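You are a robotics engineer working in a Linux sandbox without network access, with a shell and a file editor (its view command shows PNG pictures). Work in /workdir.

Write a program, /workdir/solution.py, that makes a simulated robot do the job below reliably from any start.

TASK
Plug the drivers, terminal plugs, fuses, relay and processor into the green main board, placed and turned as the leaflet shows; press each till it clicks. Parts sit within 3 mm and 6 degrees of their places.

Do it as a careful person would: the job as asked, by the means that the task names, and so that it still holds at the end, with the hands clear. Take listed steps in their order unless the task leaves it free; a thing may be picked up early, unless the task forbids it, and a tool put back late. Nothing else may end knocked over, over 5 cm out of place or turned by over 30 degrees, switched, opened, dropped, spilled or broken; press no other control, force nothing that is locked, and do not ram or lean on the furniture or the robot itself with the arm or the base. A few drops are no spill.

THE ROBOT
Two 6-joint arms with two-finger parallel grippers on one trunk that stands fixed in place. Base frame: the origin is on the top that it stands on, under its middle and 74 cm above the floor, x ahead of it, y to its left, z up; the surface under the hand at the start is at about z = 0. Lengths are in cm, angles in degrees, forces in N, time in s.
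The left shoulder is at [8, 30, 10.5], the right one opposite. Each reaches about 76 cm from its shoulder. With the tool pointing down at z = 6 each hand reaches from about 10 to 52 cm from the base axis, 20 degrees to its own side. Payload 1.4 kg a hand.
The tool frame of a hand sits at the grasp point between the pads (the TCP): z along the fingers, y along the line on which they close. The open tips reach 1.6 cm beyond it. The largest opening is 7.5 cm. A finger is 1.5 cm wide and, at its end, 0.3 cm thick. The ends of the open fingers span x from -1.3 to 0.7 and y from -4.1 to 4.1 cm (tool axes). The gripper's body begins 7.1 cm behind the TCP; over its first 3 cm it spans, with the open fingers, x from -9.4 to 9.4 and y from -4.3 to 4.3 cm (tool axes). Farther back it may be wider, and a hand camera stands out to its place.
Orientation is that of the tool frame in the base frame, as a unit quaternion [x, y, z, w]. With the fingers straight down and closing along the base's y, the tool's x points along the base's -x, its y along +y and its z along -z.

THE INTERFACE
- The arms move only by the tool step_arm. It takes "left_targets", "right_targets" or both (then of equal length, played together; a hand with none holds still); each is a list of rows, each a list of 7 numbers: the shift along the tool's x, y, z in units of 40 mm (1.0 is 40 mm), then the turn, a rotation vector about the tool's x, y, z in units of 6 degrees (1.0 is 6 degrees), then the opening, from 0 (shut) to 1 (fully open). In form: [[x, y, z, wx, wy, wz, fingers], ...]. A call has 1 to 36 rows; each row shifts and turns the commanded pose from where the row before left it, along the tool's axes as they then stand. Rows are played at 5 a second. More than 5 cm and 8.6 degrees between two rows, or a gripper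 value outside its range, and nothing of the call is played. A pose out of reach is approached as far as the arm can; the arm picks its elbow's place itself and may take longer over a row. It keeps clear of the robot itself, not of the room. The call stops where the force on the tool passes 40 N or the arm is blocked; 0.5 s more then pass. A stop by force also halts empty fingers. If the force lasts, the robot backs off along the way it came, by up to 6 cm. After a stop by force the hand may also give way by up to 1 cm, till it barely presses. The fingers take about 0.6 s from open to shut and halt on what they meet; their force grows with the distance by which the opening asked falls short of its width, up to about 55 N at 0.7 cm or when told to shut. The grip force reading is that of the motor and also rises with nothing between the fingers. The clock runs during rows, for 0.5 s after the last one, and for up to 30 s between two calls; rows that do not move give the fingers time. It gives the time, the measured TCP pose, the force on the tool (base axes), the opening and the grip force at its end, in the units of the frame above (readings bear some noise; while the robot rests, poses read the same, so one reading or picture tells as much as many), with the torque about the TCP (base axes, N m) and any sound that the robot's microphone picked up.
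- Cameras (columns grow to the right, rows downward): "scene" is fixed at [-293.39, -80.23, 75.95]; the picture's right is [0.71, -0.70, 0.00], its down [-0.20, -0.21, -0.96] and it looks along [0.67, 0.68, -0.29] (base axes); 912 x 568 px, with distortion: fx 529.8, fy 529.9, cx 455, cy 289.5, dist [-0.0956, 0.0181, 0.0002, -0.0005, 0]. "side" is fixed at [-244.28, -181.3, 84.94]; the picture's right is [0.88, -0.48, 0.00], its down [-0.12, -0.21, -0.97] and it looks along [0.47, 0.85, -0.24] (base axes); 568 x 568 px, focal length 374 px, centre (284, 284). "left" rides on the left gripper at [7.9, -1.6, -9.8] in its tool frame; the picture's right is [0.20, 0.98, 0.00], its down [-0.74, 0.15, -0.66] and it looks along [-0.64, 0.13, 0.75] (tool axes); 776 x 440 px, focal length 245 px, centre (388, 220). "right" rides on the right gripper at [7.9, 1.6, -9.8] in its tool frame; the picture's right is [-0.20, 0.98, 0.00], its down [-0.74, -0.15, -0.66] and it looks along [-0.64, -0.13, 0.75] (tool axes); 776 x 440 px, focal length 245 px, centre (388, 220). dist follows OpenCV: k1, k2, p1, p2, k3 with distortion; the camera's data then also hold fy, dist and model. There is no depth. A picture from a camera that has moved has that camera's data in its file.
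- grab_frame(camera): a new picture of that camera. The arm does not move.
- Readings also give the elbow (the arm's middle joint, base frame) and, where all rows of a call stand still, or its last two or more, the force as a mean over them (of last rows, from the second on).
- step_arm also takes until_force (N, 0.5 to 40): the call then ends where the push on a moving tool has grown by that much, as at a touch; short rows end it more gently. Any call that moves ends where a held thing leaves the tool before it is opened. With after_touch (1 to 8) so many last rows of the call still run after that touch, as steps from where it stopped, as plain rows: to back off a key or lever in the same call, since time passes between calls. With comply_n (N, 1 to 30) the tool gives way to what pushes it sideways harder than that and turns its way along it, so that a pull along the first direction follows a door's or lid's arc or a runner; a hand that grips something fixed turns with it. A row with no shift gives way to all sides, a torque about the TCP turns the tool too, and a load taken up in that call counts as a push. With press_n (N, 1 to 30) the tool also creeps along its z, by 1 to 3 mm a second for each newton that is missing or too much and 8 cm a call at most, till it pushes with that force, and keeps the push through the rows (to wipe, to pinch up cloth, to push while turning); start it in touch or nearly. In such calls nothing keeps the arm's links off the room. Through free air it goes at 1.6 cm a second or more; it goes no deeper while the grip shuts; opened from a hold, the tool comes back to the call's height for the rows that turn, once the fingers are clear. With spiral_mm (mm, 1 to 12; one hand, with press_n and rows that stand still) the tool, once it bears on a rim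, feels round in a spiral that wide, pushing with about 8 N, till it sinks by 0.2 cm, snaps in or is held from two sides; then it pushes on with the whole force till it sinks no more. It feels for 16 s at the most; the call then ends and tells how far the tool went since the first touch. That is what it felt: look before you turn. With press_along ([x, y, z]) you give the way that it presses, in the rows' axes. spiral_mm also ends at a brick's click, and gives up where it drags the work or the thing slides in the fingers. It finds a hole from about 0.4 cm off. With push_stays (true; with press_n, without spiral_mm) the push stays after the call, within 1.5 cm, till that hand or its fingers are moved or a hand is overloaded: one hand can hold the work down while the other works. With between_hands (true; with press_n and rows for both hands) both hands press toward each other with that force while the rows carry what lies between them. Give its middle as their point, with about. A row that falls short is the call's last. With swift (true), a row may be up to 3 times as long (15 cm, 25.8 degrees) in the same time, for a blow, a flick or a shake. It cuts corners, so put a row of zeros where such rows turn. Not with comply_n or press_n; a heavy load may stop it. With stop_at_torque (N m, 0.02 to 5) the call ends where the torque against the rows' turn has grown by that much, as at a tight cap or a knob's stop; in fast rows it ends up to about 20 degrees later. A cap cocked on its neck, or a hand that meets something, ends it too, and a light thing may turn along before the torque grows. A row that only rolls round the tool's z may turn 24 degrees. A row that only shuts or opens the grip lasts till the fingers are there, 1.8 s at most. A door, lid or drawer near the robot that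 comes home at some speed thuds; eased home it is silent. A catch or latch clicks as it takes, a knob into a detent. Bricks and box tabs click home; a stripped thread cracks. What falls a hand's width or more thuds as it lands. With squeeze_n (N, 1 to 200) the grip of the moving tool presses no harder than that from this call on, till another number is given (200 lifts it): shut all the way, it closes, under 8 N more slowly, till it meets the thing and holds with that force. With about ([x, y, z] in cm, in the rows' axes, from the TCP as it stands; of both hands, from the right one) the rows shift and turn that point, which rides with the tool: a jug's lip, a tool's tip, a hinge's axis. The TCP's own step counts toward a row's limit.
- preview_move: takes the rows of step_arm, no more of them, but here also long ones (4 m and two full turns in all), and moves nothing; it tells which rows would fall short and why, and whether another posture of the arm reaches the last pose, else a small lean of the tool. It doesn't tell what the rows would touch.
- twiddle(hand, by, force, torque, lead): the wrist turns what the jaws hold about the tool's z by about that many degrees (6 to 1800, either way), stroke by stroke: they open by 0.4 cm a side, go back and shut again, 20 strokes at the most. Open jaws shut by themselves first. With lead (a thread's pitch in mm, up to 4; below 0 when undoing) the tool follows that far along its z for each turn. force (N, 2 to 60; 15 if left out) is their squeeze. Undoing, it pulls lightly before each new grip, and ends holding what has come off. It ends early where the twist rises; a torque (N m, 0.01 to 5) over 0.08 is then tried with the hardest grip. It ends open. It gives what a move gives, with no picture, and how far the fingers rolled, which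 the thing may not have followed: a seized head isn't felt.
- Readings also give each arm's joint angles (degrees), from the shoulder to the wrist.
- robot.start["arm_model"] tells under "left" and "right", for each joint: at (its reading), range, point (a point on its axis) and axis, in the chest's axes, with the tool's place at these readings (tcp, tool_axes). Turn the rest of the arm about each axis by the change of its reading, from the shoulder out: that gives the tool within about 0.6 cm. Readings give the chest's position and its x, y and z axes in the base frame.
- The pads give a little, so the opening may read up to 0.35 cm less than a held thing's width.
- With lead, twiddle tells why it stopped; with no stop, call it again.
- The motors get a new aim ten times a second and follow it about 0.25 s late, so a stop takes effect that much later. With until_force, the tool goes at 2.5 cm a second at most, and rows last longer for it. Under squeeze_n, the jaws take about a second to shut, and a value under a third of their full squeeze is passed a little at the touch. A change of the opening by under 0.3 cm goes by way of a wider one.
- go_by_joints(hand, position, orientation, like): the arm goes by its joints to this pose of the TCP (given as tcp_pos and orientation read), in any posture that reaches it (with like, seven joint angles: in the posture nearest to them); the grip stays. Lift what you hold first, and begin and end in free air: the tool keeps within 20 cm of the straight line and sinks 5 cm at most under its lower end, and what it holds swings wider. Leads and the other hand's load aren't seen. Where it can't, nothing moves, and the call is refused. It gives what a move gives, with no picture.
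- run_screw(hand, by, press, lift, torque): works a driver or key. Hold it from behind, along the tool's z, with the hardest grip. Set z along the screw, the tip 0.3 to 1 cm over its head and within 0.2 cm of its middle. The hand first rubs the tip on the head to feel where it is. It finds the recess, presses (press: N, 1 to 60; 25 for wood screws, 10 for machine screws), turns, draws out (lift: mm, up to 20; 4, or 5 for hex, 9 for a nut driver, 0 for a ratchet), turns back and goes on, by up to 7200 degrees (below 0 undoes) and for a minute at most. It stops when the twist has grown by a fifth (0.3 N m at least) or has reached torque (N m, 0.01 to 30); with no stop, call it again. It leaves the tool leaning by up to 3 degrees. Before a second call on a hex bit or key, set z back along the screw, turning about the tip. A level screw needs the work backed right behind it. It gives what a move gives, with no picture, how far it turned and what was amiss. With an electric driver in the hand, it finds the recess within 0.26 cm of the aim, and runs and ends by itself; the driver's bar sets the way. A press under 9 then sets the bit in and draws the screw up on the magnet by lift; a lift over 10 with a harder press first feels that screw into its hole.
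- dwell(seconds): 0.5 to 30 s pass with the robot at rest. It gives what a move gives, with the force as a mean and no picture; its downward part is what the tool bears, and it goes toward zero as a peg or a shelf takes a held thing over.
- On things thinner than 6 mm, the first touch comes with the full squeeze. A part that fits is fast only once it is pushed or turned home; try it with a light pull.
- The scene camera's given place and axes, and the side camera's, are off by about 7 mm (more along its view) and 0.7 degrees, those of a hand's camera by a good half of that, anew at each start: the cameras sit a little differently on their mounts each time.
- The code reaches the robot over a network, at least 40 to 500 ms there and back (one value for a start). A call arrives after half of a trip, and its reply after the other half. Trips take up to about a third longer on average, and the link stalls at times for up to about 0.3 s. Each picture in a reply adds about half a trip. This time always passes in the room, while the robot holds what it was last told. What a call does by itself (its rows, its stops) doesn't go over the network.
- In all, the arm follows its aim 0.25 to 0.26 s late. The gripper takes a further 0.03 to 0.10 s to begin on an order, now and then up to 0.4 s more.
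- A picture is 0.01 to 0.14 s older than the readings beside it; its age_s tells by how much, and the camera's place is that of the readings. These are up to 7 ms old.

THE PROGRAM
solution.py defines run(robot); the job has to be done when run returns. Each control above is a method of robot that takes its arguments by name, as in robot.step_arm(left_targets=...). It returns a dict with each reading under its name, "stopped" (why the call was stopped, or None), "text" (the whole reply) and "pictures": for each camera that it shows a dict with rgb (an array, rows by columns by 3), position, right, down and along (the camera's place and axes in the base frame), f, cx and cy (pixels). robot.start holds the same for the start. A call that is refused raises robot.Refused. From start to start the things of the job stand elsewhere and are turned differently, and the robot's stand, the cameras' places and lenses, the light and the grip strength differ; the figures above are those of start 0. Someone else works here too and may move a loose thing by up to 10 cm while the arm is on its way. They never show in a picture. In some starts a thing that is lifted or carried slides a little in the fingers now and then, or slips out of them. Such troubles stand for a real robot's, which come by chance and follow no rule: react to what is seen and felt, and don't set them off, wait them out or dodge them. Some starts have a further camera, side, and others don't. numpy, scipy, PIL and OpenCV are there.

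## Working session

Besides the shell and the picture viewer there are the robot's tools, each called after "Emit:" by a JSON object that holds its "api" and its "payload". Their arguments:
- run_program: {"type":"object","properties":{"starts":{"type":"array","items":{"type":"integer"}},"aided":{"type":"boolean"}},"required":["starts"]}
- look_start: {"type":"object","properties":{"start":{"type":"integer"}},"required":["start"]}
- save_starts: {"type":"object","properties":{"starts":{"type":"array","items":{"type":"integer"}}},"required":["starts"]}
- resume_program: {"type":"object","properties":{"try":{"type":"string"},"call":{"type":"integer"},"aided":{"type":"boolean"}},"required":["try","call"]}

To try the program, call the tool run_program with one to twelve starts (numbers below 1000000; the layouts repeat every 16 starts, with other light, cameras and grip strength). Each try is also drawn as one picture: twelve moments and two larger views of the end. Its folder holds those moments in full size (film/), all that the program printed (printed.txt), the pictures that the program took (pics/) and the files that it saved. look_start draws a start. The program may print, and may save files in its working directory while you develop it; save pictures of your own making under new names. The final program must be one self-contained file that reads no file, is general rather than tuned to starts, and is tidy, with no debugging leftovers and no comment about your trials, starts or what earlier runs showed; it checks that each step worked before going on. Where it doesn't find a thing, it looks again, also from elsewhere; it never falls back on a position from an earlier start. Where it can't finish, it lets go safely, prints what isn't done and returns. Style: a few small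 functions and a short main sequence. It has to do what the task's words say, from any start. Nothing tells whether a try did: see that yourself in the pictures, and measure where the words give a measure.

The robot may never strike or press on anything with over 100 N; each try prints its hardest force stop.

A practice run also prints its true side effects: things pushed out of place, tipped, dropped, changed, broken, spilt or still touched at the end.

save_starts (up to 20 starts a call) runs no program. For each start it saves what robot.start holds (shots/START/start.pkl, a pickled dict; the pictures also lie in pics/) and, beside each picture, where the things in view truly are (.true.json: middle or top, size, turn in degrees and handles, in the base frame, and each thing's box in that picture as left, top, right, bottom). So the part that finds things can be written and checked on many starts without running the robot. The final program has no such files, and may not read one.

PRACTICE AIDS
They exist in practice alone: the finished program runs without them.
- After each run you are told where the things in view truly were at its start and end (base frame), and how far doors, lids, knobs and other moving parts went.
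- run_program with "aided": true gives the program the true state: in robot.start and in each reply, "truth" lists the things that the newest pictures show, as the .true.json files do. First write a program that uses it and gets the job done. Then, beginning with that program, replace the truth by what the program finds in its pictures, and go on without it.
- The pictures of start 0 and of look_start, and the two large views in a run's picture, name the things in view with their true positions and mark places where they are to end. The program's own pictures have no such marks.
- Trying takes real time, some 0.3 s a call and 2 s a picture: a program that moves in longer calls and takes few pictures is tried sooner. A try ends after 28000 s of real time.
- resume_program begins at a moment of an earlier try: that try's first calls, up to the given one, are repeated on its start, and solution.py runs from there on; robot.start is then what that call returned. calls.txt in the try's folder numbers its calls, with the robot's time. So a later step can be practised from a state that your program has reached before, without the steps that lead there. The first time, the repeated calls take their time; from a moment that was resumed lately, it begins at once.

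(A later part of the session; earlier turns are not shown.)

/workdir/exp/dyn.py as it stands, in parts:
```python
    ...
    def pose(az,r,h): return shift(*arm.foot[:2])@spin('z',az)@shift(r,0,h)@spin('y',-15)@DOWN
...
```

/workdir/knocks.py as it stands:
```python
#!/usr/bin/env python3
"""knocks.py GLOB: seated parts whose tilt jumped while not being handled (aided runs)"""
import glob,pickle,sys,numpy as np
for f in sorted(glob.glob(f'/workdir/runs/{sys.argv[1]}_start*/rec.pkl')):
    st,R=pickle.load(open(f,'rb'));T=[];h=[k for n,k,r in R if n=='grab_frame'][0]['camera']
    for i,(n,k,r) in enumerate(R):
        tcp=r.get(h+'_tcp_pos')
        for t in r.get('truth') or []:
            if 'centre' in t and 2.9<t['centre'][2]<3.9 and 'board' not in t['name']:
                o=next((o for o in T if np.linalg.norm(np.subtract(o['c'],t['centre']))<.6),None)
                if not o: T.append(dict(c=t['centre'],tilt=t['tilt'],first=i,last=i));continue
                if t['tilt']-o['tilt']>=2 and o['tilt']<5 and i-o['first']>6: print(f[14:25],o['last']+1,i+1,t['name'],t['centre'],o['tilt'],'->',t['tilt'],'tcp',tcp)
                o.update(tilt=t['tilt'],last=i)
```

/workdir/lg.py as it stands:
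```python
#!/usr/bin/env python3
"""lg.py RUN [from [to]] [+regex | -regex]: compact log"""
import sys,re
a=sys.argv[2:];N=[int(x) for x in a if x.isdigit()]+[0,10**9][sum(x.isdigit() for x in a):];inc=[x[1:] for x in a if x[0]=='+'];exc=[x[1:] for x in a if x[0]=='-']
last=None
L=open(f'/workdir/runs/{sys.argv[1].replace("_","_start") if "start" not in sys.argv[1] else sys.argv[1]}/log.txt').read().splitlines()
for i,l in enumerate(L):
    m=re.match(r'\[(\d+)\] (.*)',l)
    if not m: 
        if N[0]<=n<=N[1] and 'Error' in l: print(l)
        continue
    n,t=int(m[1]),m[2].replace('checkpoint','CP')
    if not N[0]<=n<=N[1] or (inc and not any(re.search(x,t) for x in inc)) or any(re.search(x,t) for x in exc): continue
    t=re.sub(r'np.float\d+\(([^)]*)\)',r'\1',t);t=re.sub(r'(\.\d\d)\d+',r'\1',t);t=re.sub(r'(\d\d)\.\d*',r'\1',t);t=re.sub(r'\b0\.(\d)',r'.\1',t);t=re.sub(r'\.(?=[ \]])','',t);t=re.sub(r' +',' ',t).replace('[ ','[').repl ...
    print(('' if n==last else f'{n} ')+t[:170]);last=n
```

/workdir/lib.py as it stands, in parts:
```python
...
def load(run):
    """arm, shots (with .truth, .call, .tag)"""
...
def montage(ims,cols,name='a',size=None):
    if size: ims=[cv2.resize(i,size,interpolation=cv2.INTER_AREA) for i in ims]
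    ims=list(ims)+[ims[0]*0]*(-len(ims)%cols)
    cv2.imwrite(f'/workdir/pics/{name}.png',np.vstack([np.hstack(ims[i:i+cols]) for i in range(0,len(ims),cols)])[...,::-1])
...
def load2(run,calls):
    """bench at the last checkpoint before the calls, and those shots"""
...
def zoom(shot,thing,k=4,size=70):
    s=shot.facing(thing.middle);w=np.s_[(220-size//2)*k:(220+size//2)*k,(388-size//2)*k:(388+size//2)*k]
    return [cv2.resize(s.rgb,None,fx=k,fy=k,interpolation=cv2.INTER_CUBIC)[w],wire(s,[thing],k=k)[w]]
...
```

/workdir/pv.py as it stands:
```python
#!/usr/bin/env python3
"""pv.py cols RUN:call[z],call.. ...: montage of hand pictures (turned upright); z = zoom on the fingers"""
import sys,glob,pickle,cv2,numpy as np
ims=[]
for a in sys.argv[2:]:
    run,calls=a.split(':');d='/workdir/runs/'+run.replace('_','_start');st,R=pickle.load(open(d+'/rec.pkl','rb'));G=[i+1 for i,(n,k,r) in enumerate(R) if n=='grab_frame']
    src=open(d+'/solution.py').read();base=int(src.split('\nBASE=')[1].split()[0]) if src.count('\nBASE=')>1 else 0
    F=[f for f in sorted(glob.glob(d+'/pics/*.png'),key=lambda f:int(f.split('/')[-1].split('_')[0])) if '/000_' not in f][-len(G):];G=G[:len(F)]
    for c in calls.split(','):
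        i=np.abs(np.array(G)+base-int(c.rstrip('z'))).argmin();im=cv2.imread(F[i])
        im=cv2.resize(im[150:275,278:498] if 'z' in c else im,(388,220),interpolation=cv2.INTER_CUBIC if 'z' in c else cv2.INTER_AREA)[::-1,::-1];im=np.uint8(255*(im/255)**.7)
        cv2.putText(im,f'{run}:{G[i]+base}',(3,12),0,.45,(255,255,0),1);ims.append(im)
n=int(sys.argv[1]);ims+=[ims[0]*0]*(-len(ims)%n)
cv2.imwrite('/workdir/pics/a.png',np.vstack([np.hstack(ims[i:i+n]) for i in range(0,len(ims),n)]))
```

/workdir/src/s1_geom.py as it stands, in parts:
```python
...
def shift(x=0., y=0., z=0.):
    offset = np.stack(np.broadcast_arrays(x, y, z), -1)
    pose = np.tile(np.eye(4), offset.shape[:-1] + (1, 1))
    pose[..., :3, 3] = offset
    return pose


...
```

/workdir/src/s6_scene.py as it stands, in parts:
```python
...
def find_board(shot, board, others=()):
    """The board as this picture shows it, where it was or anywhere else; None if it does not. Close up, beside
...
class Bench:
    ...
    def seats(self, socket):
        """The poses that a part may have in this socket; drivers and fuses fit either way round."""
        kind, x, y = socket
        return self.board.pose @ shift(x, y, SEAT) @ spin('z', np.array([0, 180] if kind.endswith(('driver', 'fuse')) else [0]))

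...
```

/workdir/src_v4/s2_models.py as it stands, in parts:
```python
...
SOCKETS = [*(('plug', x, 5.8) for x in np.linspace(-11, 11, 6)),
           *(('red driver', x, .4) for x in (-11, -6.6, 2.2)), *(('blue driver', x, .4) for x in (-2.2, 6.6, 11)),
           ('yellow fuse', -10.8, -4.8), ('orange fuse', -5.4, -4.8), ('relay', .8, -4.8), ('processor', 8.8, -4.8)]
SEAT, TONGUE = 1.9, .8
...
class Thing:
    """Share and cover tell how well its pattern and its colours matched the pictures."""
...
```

Emit:
{"api": "run_program", "payload": {"starts": [33,34,35,36,37,39,45,47], "aided": true}}

```text
start 33: the program ran to its end; ended at 1469 s after 609 calls; force stops 0; side effects: none; picture: runs/040_start33/film.png
truly, at the start (base frame, cm): green main board middle [38.1, 23.1, 1.4], turned -138.0 degrees; motor driver middle [60.0, 54.7, 1.2], turned 166.0 degrees; motor driver middle [40.7, 45.5, 1.2], turned -129.0 degrees; motor driver middle [35.6, 40.1, 1.2], turned 134.0 degrees; motor driver middle [51.1, 53.2, 1.2], turned 14.0 degrees; terminal plug middle [46.6, 8.0, 1.3], turned -44.0 degrees; terminal plug middle [37.3, -2.9, 1.3], turned -157.0 degrees; terminal plug middle [32.6, -7.8, 1.3], turned 93.0 degrees; plug-in fuse middle [64.4, 25.7, 1.1], turned 177.0 degrees; plug-in fuse middle [60.1, 24.7, 0.4], turned -31.0 degrees; power relay middle [40.1, 5.9, 1.6], turned -81.0 degrees; drive unit parts board middle [23.1, 3.0, 1.0], turned -135.0 degrees; drive unit leaflet middle [68.5, 3.8, 13.3], turned -134.0 degrees
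truly, at the end (base frame, cm): green main board middle [38.1, 23.1, 1.4], turned -138.0 degrees; motor driver middle [36.7, 21.4, 3.2], turned 42.0 degrees; motor driver middle [43.2, 27.3, 3.2], turned 42.0 degrees; motor driver middle [30.2, 15.5, 3.2], turned 42.0 degrees; motor driver middle [46.5, 30.3, 3.2], turned -138.0 degrees; motor driver middle [33.5, 18.4, 3.2], turned 42.0 degrees; motor driver middle [40.0, 24.3, 3.2], turned 42.0 degrees; terminal plug middle [33.8, 11.4, 3.2], turned -138.0 degrees; terminal plug middle [40.4, 17.4, 3.2], turned -138.0 degrees; terminal plug middle [43.6, 20.3, 3.2], turned -138.0 degrees; terminal plug middle [50.1, 26.2, 3.2], turned -138.0 degrees; terminal plug middle [37.1, 14.4, 3.2], turned -138.0 degrees; terminal plug middle [46.8, 23.3, 3.2], turned -138.0 degrees; plug-in fuse middle [42.8, 34.0, 3.4], turned 42.0 degrees; plug-in fuse middle [38.8, 30.3, 3.4], turned -138.0 degrees; power relay middle [34.2, 26.2, 3.6], turned -138.0 degrees
truly, parts that move: brown mailer left inner wall turns from 90 (shut) to 0 (open) degrees: 0 at the start, 0 to 0 on the way, 0 at the end; brown mailer left front ear turns from 90 (shut) to 0 (open) degrees: -0 at the start, -0 to -0 on the way, -0 at the end; brown mailer left outer wall turns from 90 (shut) to 0 (open) degrees: -0 at the start, -0 to -0 on the way, -0 at the end; brown mailer left back ear turns from 90 (shut) to 0 (open) degrees: 0 at the start, 0 to 0 on the way, 0 at the end; brown mailer left lid wing turns from 90 (shut) to 0 (open) degrees: 0 at the start, 0 to 0 on the way, 0 at the end; brown mailer back wall turns from 90 (shut) to 0 (open) degrees: -0 at the start, -0 to -0 on the way, -0 at the end; brown mailer front wall turns from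 90 (shut) to 0 (open) degrees: 0 at the start, 0 to 0 on the way, 0 at the end; brown mailer tuck flap turns from 90 (shut) to 0 (open) degrees: -0 at the start, -0 to -0 on the way, -0 at the end
16 of 16 parts are plugged in.
real 2061 s, cpu 373 s

start 34: the program ran to its end; ended at 1414 s after 605 calls; force stops 0; side effects: none; picture: runs/040_start34/film.png
truly, at the start (base frame, cm): green main board middle [41.0, 21.5, 1.4], turned -136.0 degrees; motor driver middle [50.9, 13.6, 1.2], turned 143.0 degrees; motor driver middle [64.5, 19.1, 1.2], turned 67.0 degrees; motor driver middle [73.9, 29.6, 1.2], turned 25.0 degrees; motor driver middle [51.9, 48.3, 2.2], turned 155.0 degrees; motor driver middle [39.2, 43.1, 1.2], turned 113.0 degrees; terminal plug middle [45.5, 0.4, 1.3], turned -145.0 degrees; terminal plug middle [49.1, 2.8, 1.3], turned -20.0 degrees; terminal plug middle [34.6, 39.7, 1.3], turned -110.0 degrees; plug-in fuse middle [70.9, 40.3, 0.4], turned -32.0 degrees; plug-in fuse middle [58.3, 19.1, 0.4], turned -20.0 degrees; processor module middle [29.2, 33.9, 1.0], turned 100.0 degrees; drive unit parts board middle [59.2, 38.2, 1.0], turned -134.0 degrees; drive unit parts board middle [28.0, -2.0, 1.0], turned -134.0 degrees; drive unit leaflet middle [60.4, -4.1, 13.3], turned -136.0 degrees
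truly, at the end (base frame, cm): green main board middle [41.0, 21.5, 1.4], turned -136.0 degrees; motor driver middle [46.0, 25.8, 3.2], turned -137.0 degrees; motor driver middle [39.6, 19.7, 3.2], turned 44.0 degrees; motor driver middle [33.3, 13.6, 3.2], turned 43.0 degrees; motor driver middle [49.2, 28.8, 3.2], turned 44.0 degrees; motor driver middle [42.9, 22.7, 3.2], turned 43.0 degrees; motor driver middle [36.5, 16.6, 3.2], turned -137.0 degrees; terminal plug middle [46.6, 18.8, 3.3], turned -136.0 degrees; terminal plug middle [40.2, 12.7, 3.2], turned -136.0 degrees; terminal plug middle [37.0, 9.7, 3.2], turned -137.0 degrees; terminal plug middle [43.4, 15.8, 3.2], turned -136.0 degrees; terminal plug middle [52.9, 24.9, 3.2], turned -137.0 degrees; terminal plug middle [49.8, 21.8, 3.2], turned -136.0 degrees; plug-in fuse middle [45.5, 32.4, 3.4], turned 44.0 degrees; plug-in fuse middle [41.6, 28.7, 3.4], turned -136.0 degrees; power relay middle [37.0, 24.4, 3.6], turned -137.0 degrees
truly, parts that move: brown mailer left outer wall turns from 90 (shut) to 0 (open) degrees: -0 at the start, -0 to -0 on the way, -0 at the end; brown mailer left inner wall turns from 90 (shut) to 0 (open) degrees: 0 at the start, 0 to 0 on the way, 0 at the end
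16 of 16 parts are plugged in.
real 2033 s, cpu 397 s

start 35: the program ran to its end; ended at 1277 s after 586 calls; force stops 0; side effects: none; picture: runs/040_start35/film.png
truly, at the start (base frame, cm): green main board middle [26.7, 34.0, 1.4], turned 134.0 degrees; motor driver middle [56.0, 59.0, 1.2], turned -49.0 degrees; motor driver middle [50.4, 30.5, 1.2], turned 45.0 degrees; motor driver middle [51.9, 61.9, 1.2], turned -129.0 degrees; motor driver middle [63.0, 53.7, 1.2], turned -99.0 degrees; motor driver middle [40.9, 39.1, 1.2], turned 21.0 degrees; motor driver middle [67.0, 44.9, 1.1], turned 92.0 degrees; terminal plug middle [3.7, 14.7, 2.3], turned -54.0 degrees; terminal plug middle [26.7, 4.6, 2.3], turned -134.0 degrees; terminal plug middle [25.4, -5.9, 1.3], turned 64.0 degrees; terminal plug middle [34.8, 17.1, 1.3], turned -105.0 degrees; terminal plug middle [16.8, 8.5, 2.3], turned -149.0 degrees; terminal plug middle [21.5, -4.2, 1.3], turned -126.0 degrees; plug-in fuse middle [55.6, 43.1, 1.4], turned 150.0 degrees; plug-in fuse middle [58.5, 28.0, 0.4], turned 28.0 degrees; power relay middle [41.2, 12.2, 1.6], turned -52.0 degrees
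truly, at the end (base frame, cm): green main board middle [26.7, 34.0, 1.4], turned 134.0 degrees; motor driver middle [31.0, 29.0, 3.2], turned -46.0 degrees; motor driver middle [34.1, 25.8, 3.2], turned 134.0 degrees; motor driver middle [21.8, 38.4, 3.2], turned 135.0 degrees; motor driver middle [24.9, 35.3, 3.2], turned 134.0 degrees; motor driver middle [28.0, 32.1, 3.2], turned -46.0 degrees; motor driver middle [18.7, 41.6, 3.2], turned -46.0 degrees; terminal plug middle [18.0, 34.6, 3.2], turned 134.0 degrees; terminal plug middle [14.9, 37.8, 3.2], turned 134.0 degrees; terminal plug middle [21.0, 31.5, 3.2], turned 135.0 degrees; terminal plug middle [24.1, 28.3, 3.2], turned 135.0 degrees; terminal plug middle [30.3, 22.1, 3.2], turned 134.0 degrees; terminal plug middle [27.2, 25.2, 3.2], turned 134.0 degrees; plug-in fuse middle [37.7, 29.6, 3.4], turned 135.0 degrees; plug-in fuse middle [33.9, 33.5, 3.4], turned 135.0 degrees; power relay middle [29.6, 37.9, 3.6], turned 134.0 degrees
16 of 16 parts are plugged in.
real 1922 s, cpu 375 s

start 36: the program ran to its end; ended at 2296 s after 936 calls; force stops 0; side effects: none; picture: runs/040_start36/film.png
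truly, at the start (base frame, cm): green main board middle [33.0, -32.0, 1.4], turned -45.0 degrees; motor driver middle [45.1, -22.2, 1.2], turned -143.0 degrees; motor driver middle [31.7, -13.9, 1.2], turned 48.0 degrees; motor driver middle [20.8, -37.9, 1.2], turned -17.0 degrees; motor driver middle [11.6, -7.8, 2.2], turned 85.0 degrees; terminal plug middle [47.6, -62.8, 0.7], turned -75.0 degrees; terminal plug middle [59.0, -36.2, 2.3], turned 46.0 degrees; terminal plug middle [59.5, -55.6, 0.7], turned -127.0 degrees; power relay middle [67.3, -36.9, 1.4], turned 143.0 degrees; processor module middle [64.3, -55.0, 1.0], turned -149.0 degrees; drive unit parts board middle [53.5, -47.6, 1.0], turned -45.0 degrees; drive unit parts board middle [17.9, -11.1, 1.0], turned -46.0 degrees
truly, at the end (base frame, cm): green main board middle [33.0, -32.0, 1.4], turned -45.0 degrees; motor driver middle [28.6, -27.1, 3.2], turned -45.0 degrees; motor driver middle [25.6, -24.0, 3.2], turned -45.0 degrees; motor driver middle [41.1, -39.5, 3.2], turned 135.0 degrees; motor driver middle [34.9, -33.3, 3.2], turned 135.0 degrees; motor driver middle [38.0, -36.4, 3.2], turned -45.0 degrees; motor driver middle [31.8, -30.2, 3.2], turned 135.0 degrees; terminal plug middle [44.9, -35.7, 3.2], turned -45.0 degrees; terminal plug middle [38.7, -29.5, 3.2], turned -46.0 degrees; terminal plug middle [35.6, -26.4, 3.2], turned -45.0 degrees; terminal plug middle [29.4, -20.2, 3.2], turned -46.0 degrees; terminal plug middle [32.5, -23.2, 3.3], turned -45.0 degrees; terminal plug middle [41.8, -32.6, 3.2], turned -45.0 degrees; plug-in fuse middle [22.0, -27.8, 3.4], turned 134.0 degrees; plug-in fuse middle [25.8, -31.6, 3.4], turned 135.0 degrees; power relay middle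 [30.2, -36.0, 3.6], turned -46.0 degrees
truly, parts that move: brown mailer left inner wall turns from 90 (shut) to 0 (open) degrees: 0 at the start, 0 to 0 on the way, 0 at the end
16 of 16 parts are plugged in.
real 2769 s, cpu 551 s

start 37: the program ran to its end; ended at 3633 s after 1560 calls; force stops 0; side effects: none; picture: runs/040_start37/film.png
truly, at the start (base frame, cm): green main board middle [31.6, 23.5, 1.4], turned -135.0 degrees; motor driver middle [58.3, 33.0, 2.2], turned -134.0 degrees; motor driver middle [45.3, 19.9, 1.2], turned 102.0 degrees; motor driver middle [50.2, 13.6, 1.2], turned -166.0 degrees; motor driver middle [43.1, 53.9, 1.2], turned -43.0 degrees; terminal plug middle [35.7, 2.3, 1.3], turned 107.0 degrees; plug-in fuse middle [70.0, 39.8, 0.4], turned 36.0 degrees; plug-in fuse middle [57.4, 24.6, 0.8], turned 71.0 degrees; power relay middle [13.4, -9.1, 1.6], turned 75.0 degrees; processor module middle [40.4, 10.2, 1.0], turned -173.0 degrees; drive unit parts board middle [51.4, 39.4, 1.0], turned -130.0 degrees; drive unit parts board middle [16.1, 3.0, 1.0], turned -135.0 degrees; drive unit leaflet middle [55.9, -2.2, 13.3], turned -137.0 degrees
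truly, at the end (base frame, cm): green main board middle [31.6, 23.6, 1.4], turned -135.0 degrees; motor driver middle [36.5, 28.0, 3.2], turned 46.0 degrees; motor driver middle [30.3, 21.7, 3.2], turned 45.0 degrees; motor driver middle [33.4, 24.8, 3.2], turned 45.0 degrees; motor driver middle [39.6, 31.1, 3.2], turned -135.0 degrees; motor driver middle [24.1, 15.5, 3.2], turned 45.0 degrees; motor driver middle [27.2, 18.6, 3.2], turned -135.0 degrees; terminal plug middle [43.4, 27.3, 3.2], turned -135.0 degrees; terminal plug middle [31.0, 14.8, 3.2], turned -135.0 degrees; terminal plug middle [37.2, 21.1, 3.2], turned -134.0 degrees; terminal plug middle [40.3, 24.2, 3.2], turned -135.0 degrees; terminal plug middle [34.1, 17.9, 3.2], turned -135.0 degrees; plug-in fuse middle [35.8, 34.6, 3.4], turned 46.0 degrees; plug-in fuse middle [32.0, 30.8, 3.4], turned -134.0 degrees; power relay middle [27.6, 26.4, 3.6], turned -135.0 degrees; processor module middle [22.0, 20.7, 3.0], turned -134.0 degrees
truly, parts that move: brown mailer left inner wall turns from 90 (shut) to 0 (open) degrees: 0 at the start, 0 to 0 on the way, 0 at the end
Not done: the plug for socket 6; no plug is in sight
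15 of 16 parts are plugged in.
real 4041 s, cpu 1034 s

start 39: the program ran to its end; ended at 1457 s after 639 calls; force stops 0; side effects: none; picture: runs/040_start39/film.png
truly, at the start (base frame, cm): green main board middle [29.2, 30.2, 1.4], turned 137.0 degrees; motor driver middle [72.3, 28.4, 1.2], turned 3.0 degrees; motor driver middle [51.7, 48.6, 2.2], turned -168.0 degrees; motor driver middle [66.3, 32.3, 2.2], turned -149.0 degrees; motor driver middle [55.2, 19.2, 1.2], turned -169.0 degrees; motor driver middle [44.1, 40.4, 1.2], turned 73.0 degrees; motor driver middle [49.9, 33.5, 1.2], turned -127.0 degrees; terminal plug middle [41.7, 1.0, 1.3], turned 29.0 degrees; terminal plug middle [14.3, 3.5, 2.3], turned -16.0 degrees; terminal plug middle [35.0, -2.8, 2.3], turned -166.0 degrees; terminal plug middle [30.1, -1.5, 2.3], turned -47.0 degrees; terminal plug middle [42.5, -3.3, 1.3], turned -147.0 degrees; terminal plug middle [13.2, -2.1, 1.3], turned 91.0 degrees; plug-in fuse middle [66.1, 25.8, 0.9], turned 171.0 degrees; plug-in fuse middle [71.2, 48.6, 0.4], turned 148.0 degrees; power relay middle [11.7, 14.2, 1.6], turned 110.0 degrees
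truly, at the end (base frame, cm): green main board middle [29.2, 30.2, 1.4], turned 137.0 degrees; motor driver middle [27.3, 31.4, 3.2], turned -41.0 degrees; motor driver middle [37.0, 22.4, 3.2], turned 137.0 degrees; motor driver middle [20.8, 37.3, 3.2], turned 138.0 degrees; motor driver middle [33.8, 25.4, 3.2], turned 138.0 degrees; motor driver middle [30.5, 28.4, 3.2], turned 137.0 degrees; motor driver middle [24.0, 34.3, 3.2], turned -43.0 degrees; terminal plug middle [30.1, 21.4, 3.2], turned 137.0 degrees; terminal plug middle [20.4, 30.3, 3.2], turned 137.0 degrees; terminal plug middle [26.8, 24.4, 3.2], turned 137.0 degrees; terminal plug middle [33.4, 18.4, 3.2], turned 138.0 degrees; terminal plug middle [17.1, 33.3, 3.2], turned 138.0 degrees; terminal plug middle [23.6, 27.4, 3.2], turned 137.0 degrees; plug-in fuse middle [40.3, 26.4, 3.4], turned 138.0 degrees; plug-in fuse middle [36.4, 30.0, 3.4], turned 138.0 degrees; power relay middle [31.8, 34.2, 3.6], turned 137.0 degrees
16 of 16 parts are plugged in.
real 2136 s, cpu 428 s

start 45: the program ran to its end; ended at 1497 s after 632 calls; force stops 0; side effects: none; picture: runs/040_start45/film.png
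truly, at the start (base frame, cm): green main board middle [22.4, -40.6, 1.4], turned 60.0 degrees; motor driver middle [16.1, -11.9, 2.2], turned 61.0 degrees; motor driver middle [34.3, -6.3, 1.1], turned -177.0 degrees; motor driver middle [30.4, -13.3, 1.2], turned 141.0 degrees; motor driver middle [43.8, -13.5, 1.2], turned 64.0 degrees; terminal plug middle [48.4, -30.7, 1.3], turned -149.0 degrees; terminal plug middle [47.1, -37.8, 0.7], turned -118.0 degrees; plug-in fuse middle [40.4, -20.4, 0.4], turned -154.0 degrees; plug-in fuse middle [37.3, -22.6, 0.4], turned 38.0 degrees; power relay middle [43.4, -62.9, 1.6], turned -89.0 degrees; processor module middle [61.9, -56.5, 1.0], turned 154.0 degrees; drive unit parts board middle [17.5, -11.5, 1.0], turned -45.0 degrees; drive unit parts board middle [53.5, -47.6, 1.0], turned -45.0 degrees; drive unit leaflet middle [55.4, -6.3, 13.3], turned -45.0 degrees
truly, at the end (base frame, cm): green main board middle [22.4, -40.6, 1.4], turned 60.0 degrees; motor driver middle [16.5, -49.9, 3.2], turned 60.0 degrees; motor driver middle [23.1, -38.5, 3.2], turned -120.0 degrees; motor driver middle [20.9, -42.3, 3.2], turned 60.0 degrees; motor driver middle [18.7, -46.1, 3.2], turned 60.0 degrees; motor driver middle [27.5, -30.9, 3.2], turned 60.0 degrees; motor driver middle [25.3, -34.7, 3.2], turned -120.0 degrees; terminal plug middle [11.8, -47.2, 3.2], turned 60.0 degrees; terminal plug middle [14.0, -43.4, 3.2], turned 59.0 degrees; terminal plug middle [22.8, -28.1, 3.2], turned 61.0 degrees; terminal plug middle [20.6, -32.0, 3.2], turned 61.0 degrees; terminal plug middle [16.2, -39.6, 3.2], turned 60.0 degrees; terminal plug middle [18.4, -35.8, 3.2], turned 60.0 degrees; plug-in fuse middle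 [21.1, -52.4, 3.4], turned 60.0 degrees; plug-in fuse middle [23.8, -47.7, 3.4], turned 60.0 degrees; power relay middle [26.9, -42.3, 3.6], turned 60.0 degrees
16 of 16 parts are plugged in.
real 2093 s, cpu 438 s

start 47: the program ran to its end; ended at 1531 s after 662 calls; force stops 0; side effects: none; picture: runs/040_start47/film.png
truly, at the start (base frame, cm): green main board middle [31.3, 30.6, 1.4], turned 121.0 degrees; motor driver middle [51.3, 17.8, 1.2], turned 58.0 degrees; motor driver middle [46.5, 42.0, 2.2], turned 19.0 degrees; motor driver middle [59.0, 13.4, 1.2], turned 34.0 degrees; motor driver middle [62.3, 35.9, 2.1], turned 10.0 degrees; motor driver middle [57.7, 54.3, 1.2], turned 136.0 degrees; terminal plug middle [48.6, 12.4, 1.3], turned -18.0 degrees; terminal plug middle [42.4, 3.9, 1.3], turned -155.0 degrees; plug-in fuse middle [52.6, 12.3, 0.4], turned -163.0 degrees; plug-in fuse middle [73.5, 31.7, 0.4], turned 25.0 degrees; power relay middle [34.8, -11.5, 1.4], turned 58.0 degrees; processor module middle [21.9, 15.1, 2.1], turned -76.0 degrees; drive unit parts board middle [58.4, 39.4, 1.0], turned -137.0 degrees; drive unit parts board middle [25.0, 3.2, 1.0], turned -135.0 degrees; drive unit leaflet middle [63.7, -1.6, 13.3], turned -136.0 degrees
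truly, at the end (base frame, cm): green main board middle [31.3, 30.6, 1.4], turned 121.0 degrees; motor driver middle [36.7, 21.0, 3.2], turned -58.0 degrees; motor driver middle [29.8, 32.3, 3.2], turned 121.0 degrees; motor driver middle [32.1, 28.6, 3.2], turned 121.0 degrees; motor driver middle [34.4, 24.8, 3.2], turned 122.0 degrees; motor driver middle [27.6, 36.1, 3.2], turned -59.0 degrees; motor driver middle [25.3, 39.8, 3.2], turned -59.0 degrees; terminal plug middle [29.8, 22.0, 3.2], turned 121.0 degrees; terminal plug middle [22.9, 33.3, 3.2], turned 121.0 degrees; terminal plug middle [25.2, 29.5, 3.2], turned 121.0 degrees; terminal plug middle [27.5, 25.7, 3.2], turned 122.0 degrees; terminal plug middle [32.1, 18.2, 3.2], turned 122.0 degrees; terminal plug middle [20.7, 37.0, 3.2], turned 121.0 degrees; plug-in fuse middle [41.0, 23.9, 3.4], turned 121.0 degrees; plug-in fuse middle [38.2, 28.5, 3.4], turned -59.0 degrees; power relay middle [35.0, 33.8, 3.6], turned 120.0 degrees
truly, parts that move: brown mailer left inner wall turns from 90 (shut) to 0 (open) degrees: 0 at the start, 0 to 0 on the way, 0 at the end; brown mailer front wall turns from 90 (shut) to 0 (open) degrees: 0 at the start, 0 to 0 on the way, 0 at the end; brown mailer left outer wall turns from 90 (shut) to 0 (open) degrees: -0 at the start, -0 to -0 on the way, -0 at the end; brown mailer back wall turns from 90 (shut) to 0 (open) degrees: -0 at the start, -0 to -0 on the way, -0 at the end; brown mailer left lid wing turns from 90 (shut) to 0 (open) degrees: 0 at the start, 0 to 0 on the way, 0 at the end; brown mailer lid turns from 90 (shut) to 0 (open) degrees: -0 at the start, -0 to -0 on the way, -0 at the end; brown mailer tuck flap turns from 90 (shut) to 0 (open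) degrees: -0 at the start, -0 to -0 on the way, -0 at the end
16 of 16 parts are plugged in.
real 2139 s, cpu 416 s
```

```bash
cd /workdir; cp -r src src_v5; ./sm.py 040 | cut -c1-330; ./knocks.py 040; export OMP_NUM_THREADS=1; cat > /tmp/a.py <<'E'
from lib import *
st,R=pickle.load(open('runs/040_start37/rec.pkl','rb'));seen={}
for i,(n,k,r) in enumerate(R):
    if n=='grab_frame':
      for t in r.get('truth') or []:
        if t['name']=='terminal plug' and t['centre'][2]<3: seen.setdefault((tuple(t['centre']),t['tilt']),[]).append(i+1)
for k,v in seen.items(): print(k,len(v),v[:12],v[-1])
E
python3 - < /tmp/a.py
```

```text
== 040_start33 16 sockets t 1341.8   bad [] 
  1plu@1 RRPIc | 11blu@304 PiIccc | 14ora@417 PiiLPLPIc | 16pro@538 PIcccccccccccccccccccc
== 040_start34 16 sockets t 1295.2   bad [16] 
  1plu@1 RRPIc | 3plu@89 PIccc | 9red@287 PiIccc | 12blu@382 PIccc | 16pro@538 PIcccccccccccccccccccc
== 040_start35 16 sockets t 1187.1   bad [16] 
  1plu@1 RRPIc | 4plu@113 PiIc | 13yel@398 PLPIccc | 16pro@523 PIccccccccccccccccc
== 040_start36 17 sockets t 2184.1   bad [] 
  1plu@1 RRPIcc | 10blu@311 PIccc(340:not-sit)(344:no-longer)P(365:something-way)...LP(398:something-way)......LP(448:something-way)...L | 15rel@622 PLPLPLPIc | 16pro@701 PIccccccccccccccccc | 17blu@759 R(793:no-blue)RR(846:no-longer)RP{pop}Icccccccccccccccccc
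== 040_start37 17 sockets t 3476.0   bad [6] 
  1plu@1 RRPIc | 6plu@165 PLP{thud}LUR(230:no-longer)R(270:no-plug)R(305:no-plug)R(343:no-plug)R(378:no-plug)R(413:no-plug) | 7red@413 PiIc | 10blu@523 (530:no-longer)PIcc | 12blu@588 PIccc | 14ora@667 PLPiIcc | 16pro@751 PIccccccccccccccccc | 17plu@811 R(846:no-plug)R(880:no-plug)R(916:no-plug)R(951:no-plug)R(986:no-plug)R(1021
== 040_start39 16 sockets t 1331.8   bad [16] 
  1plu@1 RRPIc | 13yel@372 P(384:fingers-hold)PLPiiLPIcc | 16pro@565 PIccccccccccccccccccccccc
== 040_start45 16 sockets t 1387.1   bad [] 
  1plu@1 RRPIc | 12blu@368 PIccc | 13yel@396 PLPLPIccc | 16pro@549 PLPIccccccccccccccccccc
== 040_start47 16 sockets t 1428.2   bad [] 
  1plu@1 RRPIcc | 3plu@89 (95:no-longer)PIc | 12blu@391 PiLPIc | 16pro@597 PIcccccccccccccccccc
040_start47 413 419 motor driver [25.4, 39.9, 3.6] 1 -> 3 tcp [25.37, 39.79, 5.07]
((8.5, 11.3, 2.3), 0) 8 [5, 25, 29, 38, 40, 42, 44, 46] 46
((23.1, 1.8, 2.3), 0) 22 [5, 12, 25, 27, 38, 40, 42, 44, 51, 70, 72, 77] 146
((22.9, 9.8, 1.7), 141) 16 [5, 7, 9, 12, 14, 16, 18, 20, 25, 27, 29, 38] 51
((35.7, 2.3, 1.3), 0) 27 [5, 7, 9, 12, 14, 16, 18, 20, 23, 25, 27, 29] 72
((11.2, -2.3, 2.3), 0) 14 [5, 25, 27, 38, 40, 42, 44, 46, 51, 70, 94, 117] 121
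((15.8, 24.5, 1.3), 0) 15 [7, 9, 12, 23, 25, 29, 31, 36, 40, 42, 46, 51] 96
((22.9, 9.8, 1.7), 142) 9 [94, 96, 101, 115, 142, 146, 152, 154, 156] 156
((22.9, 9.8, 1.7), 143) 4 [165, 167, 169, 171] 171
((36.0, 49.0, 1.1), 90) 3 [184, 186, 188] 188
((35.9, 48.9, 1.1), 90) 1 [193] 193
((37.7, 46.9, 1.1), 90) 1 [196] 196
((40.8, 43.2, 1.1), 90) 1 [343] 343
((40.7, 43.3, 1.1), 90) 1 [490] 490
((40.5, 43.3, 1.1), 90) 2 [594, 600] 600
((40.4, 43.4, 1.1), 90) 3 [633, 643, 648] 648
((40.8, 43.7, 1.2), 90) 2 [691, 698] 698
((40.7, 43.8, 1.1), 90) 1 [1448] 1448
```

```bash
cd /workdir && ./lg.py 040_37 165 232 '-upset|stock (red|blue|yel|ora|rel|proc)' | cut -c1-190; ./pv.py 3 040_37:171,177,179,184,188,193,343,490,594
```

```text
165 check [(.92, .98)] [.48] [.01 0 .01 .1 -.2 .43] d [-.07 -.07 -.01] tilt 0/0 dyaw 0
CP 165 t=373 ('plug', 11, 5.8)
grip 35 1.21 [2 135 0 0 .15 0 1.1] tilt 22 [70 18 113 63 108 -55]
169 stock plug .22 [23 9.5 1.4] True plug at [23 9.83 .85] r 27 up [-.99 0 -.15] yaw 53 sh .52 cv .62 | d [.17 .07 -.85] tilt 99/143 dyaw 180
grip 39 3.93 [0 -141 0 0 -.3 0 1.1] tilt 42 [30 7 124 58 48 -100]
171 last look [.1 .06 -.1 .13 -.1 .65] plug at [23 9.89 1.17] r 27 up [-.99 0 -.16] yaw 53 sh .78 cv .30 | d [.28 .12 -.53] tilt 99/143 dyaw -180
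173 at grip [-.04 .05 .01 .14 .06 -.02]
176 hold [-.21 .04 -.16] moved .26 share .86 width 1.31 tilt 99/143 dyaw -178
hold slid [-.22 .04 -.15] .86 .0
CP 176 t=399 ('plug', 11, 5.8)
seat [300] True [14 94 81 163 58 129]
rest 38 up [0 0 -1] [36 49] [-56 30 106 54 53 77]
178 hold [-.01 -.02 -0] moved .02 share .83 width 1.31 tilt 179/62 dyaw 2
182 laid plug at [36 49 1.29] r 36 up [0 0 -1] yaw -45 sh .00 cv .00 | d [-.43 .08 .19] tilt 180/90 dyaw 0
CP 182 t=413 ('plug', 11, 5.8)
grip 30 6.41 [2 -144 0 0 -.3 0 1.1] tilt 36 [-12 45 81 77 121 -50]
186 stock plug .22 [36 48 1.4] True plug at [36 48 1.11] r 36 up [-1 .01 0] yaw 5 sh .90 cv .71 | d [-.04 -.07 .01] tilt 90/90 dyaw 51
grip 44 5.95 [0 -54 0 0 0 0 1.1] tilt 36 [-12 45 80 78 121 -50]
188 last look [-.22 .11 .02 -.03 -.05 -1.25] plug at [36 48 1.11] r 36 up [-1 0 0] yaw -31 sh .65 cv .46 | d [-.28 .02 .01] tilt 90/90 dyaw 15
190 at grip [.03 -.02 .06 0 -.08 .08]
193 hold [-.13 .05 -.1] moved .17 share -.49 width 2.46 tilt 90/62 dyaw -106
hold slid [-.44 .05 -.41] .24 -.01
CP 193 t=440 ('plug', 11, 5.8)
seat [340] False [18 26 102 86 44 -131]
rest 32 up [0 0 1] [33 47] [-54 20 112 61 38 -104]
194 SAYS heard: thud
196 hold [.06 -.12 .05] moved .14 share -.24 width 2.46 tilt 4/90 dyaw 23
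hold slid [.53 .04 .32] .18 -.03
202 laid plug at [33 47 1.15] r 32 up [0 0 1] yaw -45 sh .00 cv .00 | d [-3.32 -1.83 .05] tilt 0/90 dyaw 1
CP 202 t=456 ('plug', 11, 5.8)
grip 1.26 .8 [0 21 0 0 .3 0 1.1] tilt 21 [-15 27 100 65 109 -58]
230 leaflet .32 [56 -3 0 0 0 -140]
SETBACK the part is no longer where it was 
CP 230 t=513 ('plug', 11, 5.8)
```

View /workdir/pics/a.png

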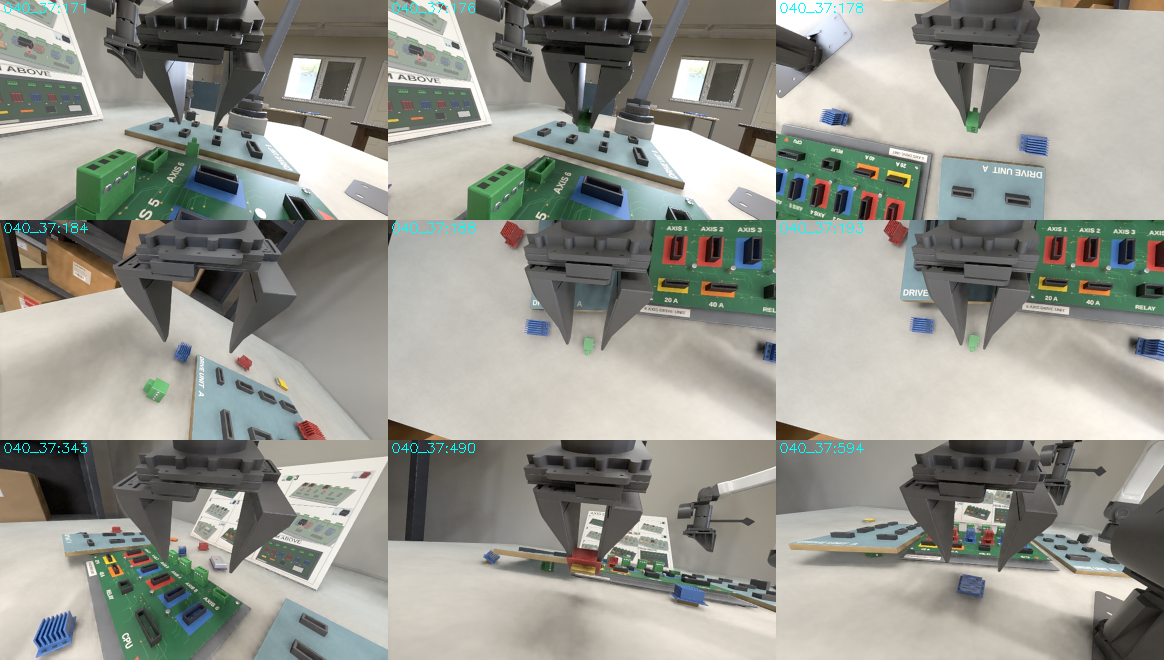

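```bash
cd /workdir && ./lg.py 040_36 322 366 '-upset|stock (red|plug|yel|ora|rel|proc)' | cut -c1-190;  ./lg.py 040_36 759 900 '+stock blue|SETB|check|last' | cut -c1-170 | head -30; export OMP_NUM_THREADS=1; cat > /tmp/a.py <<'E'
from lib import *
b,S=load2('040_36',[336,338,340,342,344]);ims=[]
s=SOCKETS[9];t=Thing(s[0],b.seats(s)[0])
for x in S:
    B=find_board(x,b.board,[t]);ims+=zoom(x,Thing(s[0],B.pose@shift(s[1],s[2],SEAT)),3,100)
montage(ims[::2]+ims[1::2],5)
E
python3 - < /tmp/a.py
```

```text
322 trays .75 1806 1879
hold [.03 .11 -.01] moved .1 share .64 width 2.27 tilt 1/5 dyaw 1
CP 322 t=818 ('blue driver', -2.2, .4)
seat [2.36 .45] True [14 23 102 72 104 -32]
324 hold [.09 -.15 -.02] moved .17 share .4 width 2.27 tilt 1/4 dyaw 1
hold slid [.56 -.13 .08] .49 -.01
sight [.02 .27 3.7 .53 .24 -.37] .52 d [.02 -.1 -.28] tilt 1/4 dyaw 1
326 hold [-.13 .01 -.16] moved .2 share .43 width 2.27 tilt 0/4 dyaw 0
hold slid [.5 .02 .11] .43 .01
sight [.12 .15 1.27 .25 .11 .04] .55 d [.12 .05 -.21] tilt 0/4 dyaw 0
328 press 5 [1.3, 1.3, 7.0] [.18 .14 .19 .54 -.42 -.32]
329 press 10 [-.7, -.1, 11] [.21 .22 -.02 .68 -.74 -.34]
330 SAYS heard: snap
press 15 [-2.8, -.7, 13] [.26 .22 -.38 .63 -.64 -.35]
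331 press 20 [1.3, 1.2, 17] [.29 .21 -.43 .76 -.97 -.47]
336 check [(.53, .52)] [] [-.03 .05 .05 -3.88 -5.64 -.65] d [.03 -.06 -.08] tilt 0/4 dyaw 1
338 check [(.45, .33)] [] [-.02 .04 .05 -.01 -5.1 -.76] d [.03 -.06 -.08] tilt 0/4 dyaw 1
340 check [(.46, .28)] [] [-.01 .02 .01 -.01 -4.88 -.31] d [.03 -.06 -.08] tilt 0/4 dyaw 1
SETBACK the part does not sit right 
CP 340 t=855 ('blue driver', -2.2, .4)
grip 6.14 1.7 [1 -9 0 0 -.15 0 1.1] tilt 9.0 [64 27 92 53 86 -42]
grip 14 5.4 [3 -39 0 0 0 0 1.1] tilt 18 [67 27 93 65 74 -42]
grip 5.33 4.63 [1 6 0 0 -.15 0 1.1] tilt 6.0 [10 10 112 61 96 -38]
344 stock blue driver .07 [31 -32 1.4] False blue driver at [30 -30 2.95] r 25 up [-.32 -.15 .93] yaw 135 sh .40 cv .03 | d [-.34 -.72 -.25] tilt 21/4 dyaw 1
stock blue driver .05 [32 -27 1.4] False blue driver at [31 -28 2.75] r 25 up [-.06 -.45 .89] yaw 130 sh .27 cv .02 | d [.27 .73 -.45] tilt 27/4 dyaw -4
SETBACK the part is no longer where it was 
CP 344 t=867 ('blue driver', -2.2, .4)
350 grip 2.45 .8 [1 -9 0 0 .3 0 1.1] tilt 9.0 [64 27 92 52 86 -42]
grip 10 5.4 [3 -39 0 0 0 0 1.1] tilt 18 [67 27 93 65 74 -42]
354 stock blue driver .31 [23 4 1.4] True blue driver at [23 3.99 1.41] r 38 up [0 -.02 1] yaw 13 sh .70 cv .64 | d [-.14 .27 .21] tilt 1/0 dyaw -1
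grip 2.7 .8 [1 -12 0 0 .3 0 1.1] tilt 12 [64 25 95 49 85 -41]
356 last look [-.12 .16 .11 -.06 -.14 .55] blue driver at [23 4.14 1.19] r 38 up [0 0 1] yaw 13 sh .72 cv .60 | d [-.26 .43 -.01] tilt 0/0 dyaw -0
358 at grip [-.03 .05 .11 .34 .03 .03]
361 hold [-.05 -.01 -.05] moved .07 share .86 width 2.03 tilt 1/1 dyaw -0
CP 361 t=921 ('blue driver', -2.2, .4)
seat [1.92 319] True [2 -4 125 48 85 -45]
363 hold [.02 0 -.02] moved .0 share .76 width 2.03 tilt 0/1 dyaw 0
sight [.01 -.02 3.67 .02 -.53 .11] .57 d [.11 .12 -.21] tilt 1/1 dyaw 0
365 SETBACK something is in the way of the hand 
CP 365 t=931 ('blue driver', -2.2, .4)
seat [13 319] True [2 -4 125 48 85 -45]
759 check [(.88, 1.79)] [1.69] [-.03 -.03 -.05 -.14 .63 .06] d [.03 .08 -.08] tilt 0/1 dyaw 0
785 stock blue driver .17 [33 -32 1.4] False blue driver at [32 -32 .97] r 27 up [-.8 .4 -.45] yaw -106 sh .41 cv .02 | d [-1.26 -.3 -2.28] tilt 117/0 dyaw -61
stock blue driver .04 [30 -32 1.4] False blue driver at [31 -31 1.35] r 25 up [.31 .11 .94] yaw -156 sh .28 cv .06 | d [.33 -2.6 -1.92] tilt 19/0 dyaw 69
789 stock blue driver .06 [34 -28 1.4] False blue driver at [32 -29 2.42] r 26 up [-.17 -.37 .91] yaw 140 sh .41 cv .00 | d [1.12 .27 -.85] tilt 24/0 dyaw 4
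793 SETBACK no blue driver is in sight 
819 stock blue driver .15 [33 -32 1.4] True blue driver at [30 -29 3.38] r 25 up [-.02 -.01 1] yaw -47 sh .59 cv .28 | d [-.17 .09 .06] tilt 1/0 dyaw -3
823 stock blue driver .05 [29 -32 1.4] False blue driver at [30 -29 2.78] r 25 up [.1 .8 .59] yaw -48 sh .36 cv .02 | d [-.35 -.57 -.55] tilt 54/0 dyaw -3
846 stock blue driver .05 [33 -30 1.4] False blue driver at [31 -29 4.14] r 25 up [-.21 .31 .93] yaw 147 sh .27 cv .06 | d [.27 -.25 .96] tilt 22/0 dyaw 12
stock blue driver .04 [29 -28 1.4] False blue driver at [31 -29 4.32] r 25 up [.56 -.82 .1] yaw 155 sh .44 cv .00 | d [.26 .44 1.14] tilt 84/0 dyaw 20
stock blue driver .04 [48 14 1.4] False blue driver at [50 12 2.82] r 61 up [-.86 -.51 -0] yaw -147 sh .52 cv -.31 | d [25 35 -.37] tilt 90/0 dyaw 77
SETBACK the part is no longer where it was 
870 stock blue driver .13 [29 -27 1.4] True blue driver at [31 -29 4.46] r 25 up [.79 -.59 -.17] yaw -149 sh .61 cv .09 | d [.46 -.13 1.24] tilt 100/0 dyaw 76
874 stock blue driver .11 [32 -26 1.4] False blue driver at [31 -28 2.1] r 26 up [-.11 -.03 .99] yaw 135 sh .21 cv .02 | d [.51 1.31 -1.12] tilt 6/0 dyaw -1
stock blue driver .05 [31 -31 1.4] True blue driver at [31 -29 3.17] r 25 up [.01 0 1] yaw 136 sh .71 cv .14 | d [.1 .1 -.05] tilt 1/0 dyaw 0
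876 last look [.07 .02 -.01 -.04 -.06 .52] blue driver at [31 -29 3.15] r 25 up [.01 0 1] yaw 136 sh .70 cv -.02 | d [.17 .12 -.07] tilt 1/0 dyaw 1
896 check [(.74, .86)] [] [-.01 .01 -.02 .34 .41 -.39] d [-.07 .04 -.08] tilt 0/0 dyaw 0
898 check [(.86, 1.15)] [.49] [.02 0 .02 1.24 .11 .22] d [-.08 .08 -.01] tilt 0/0 dyaw 1
900 check [(.85, 1.08)] [.45] [0 .02 .04 .45 -2.48 .58] d [-.07 -.03 -.11] tilt 0/3 dyaw 0
```

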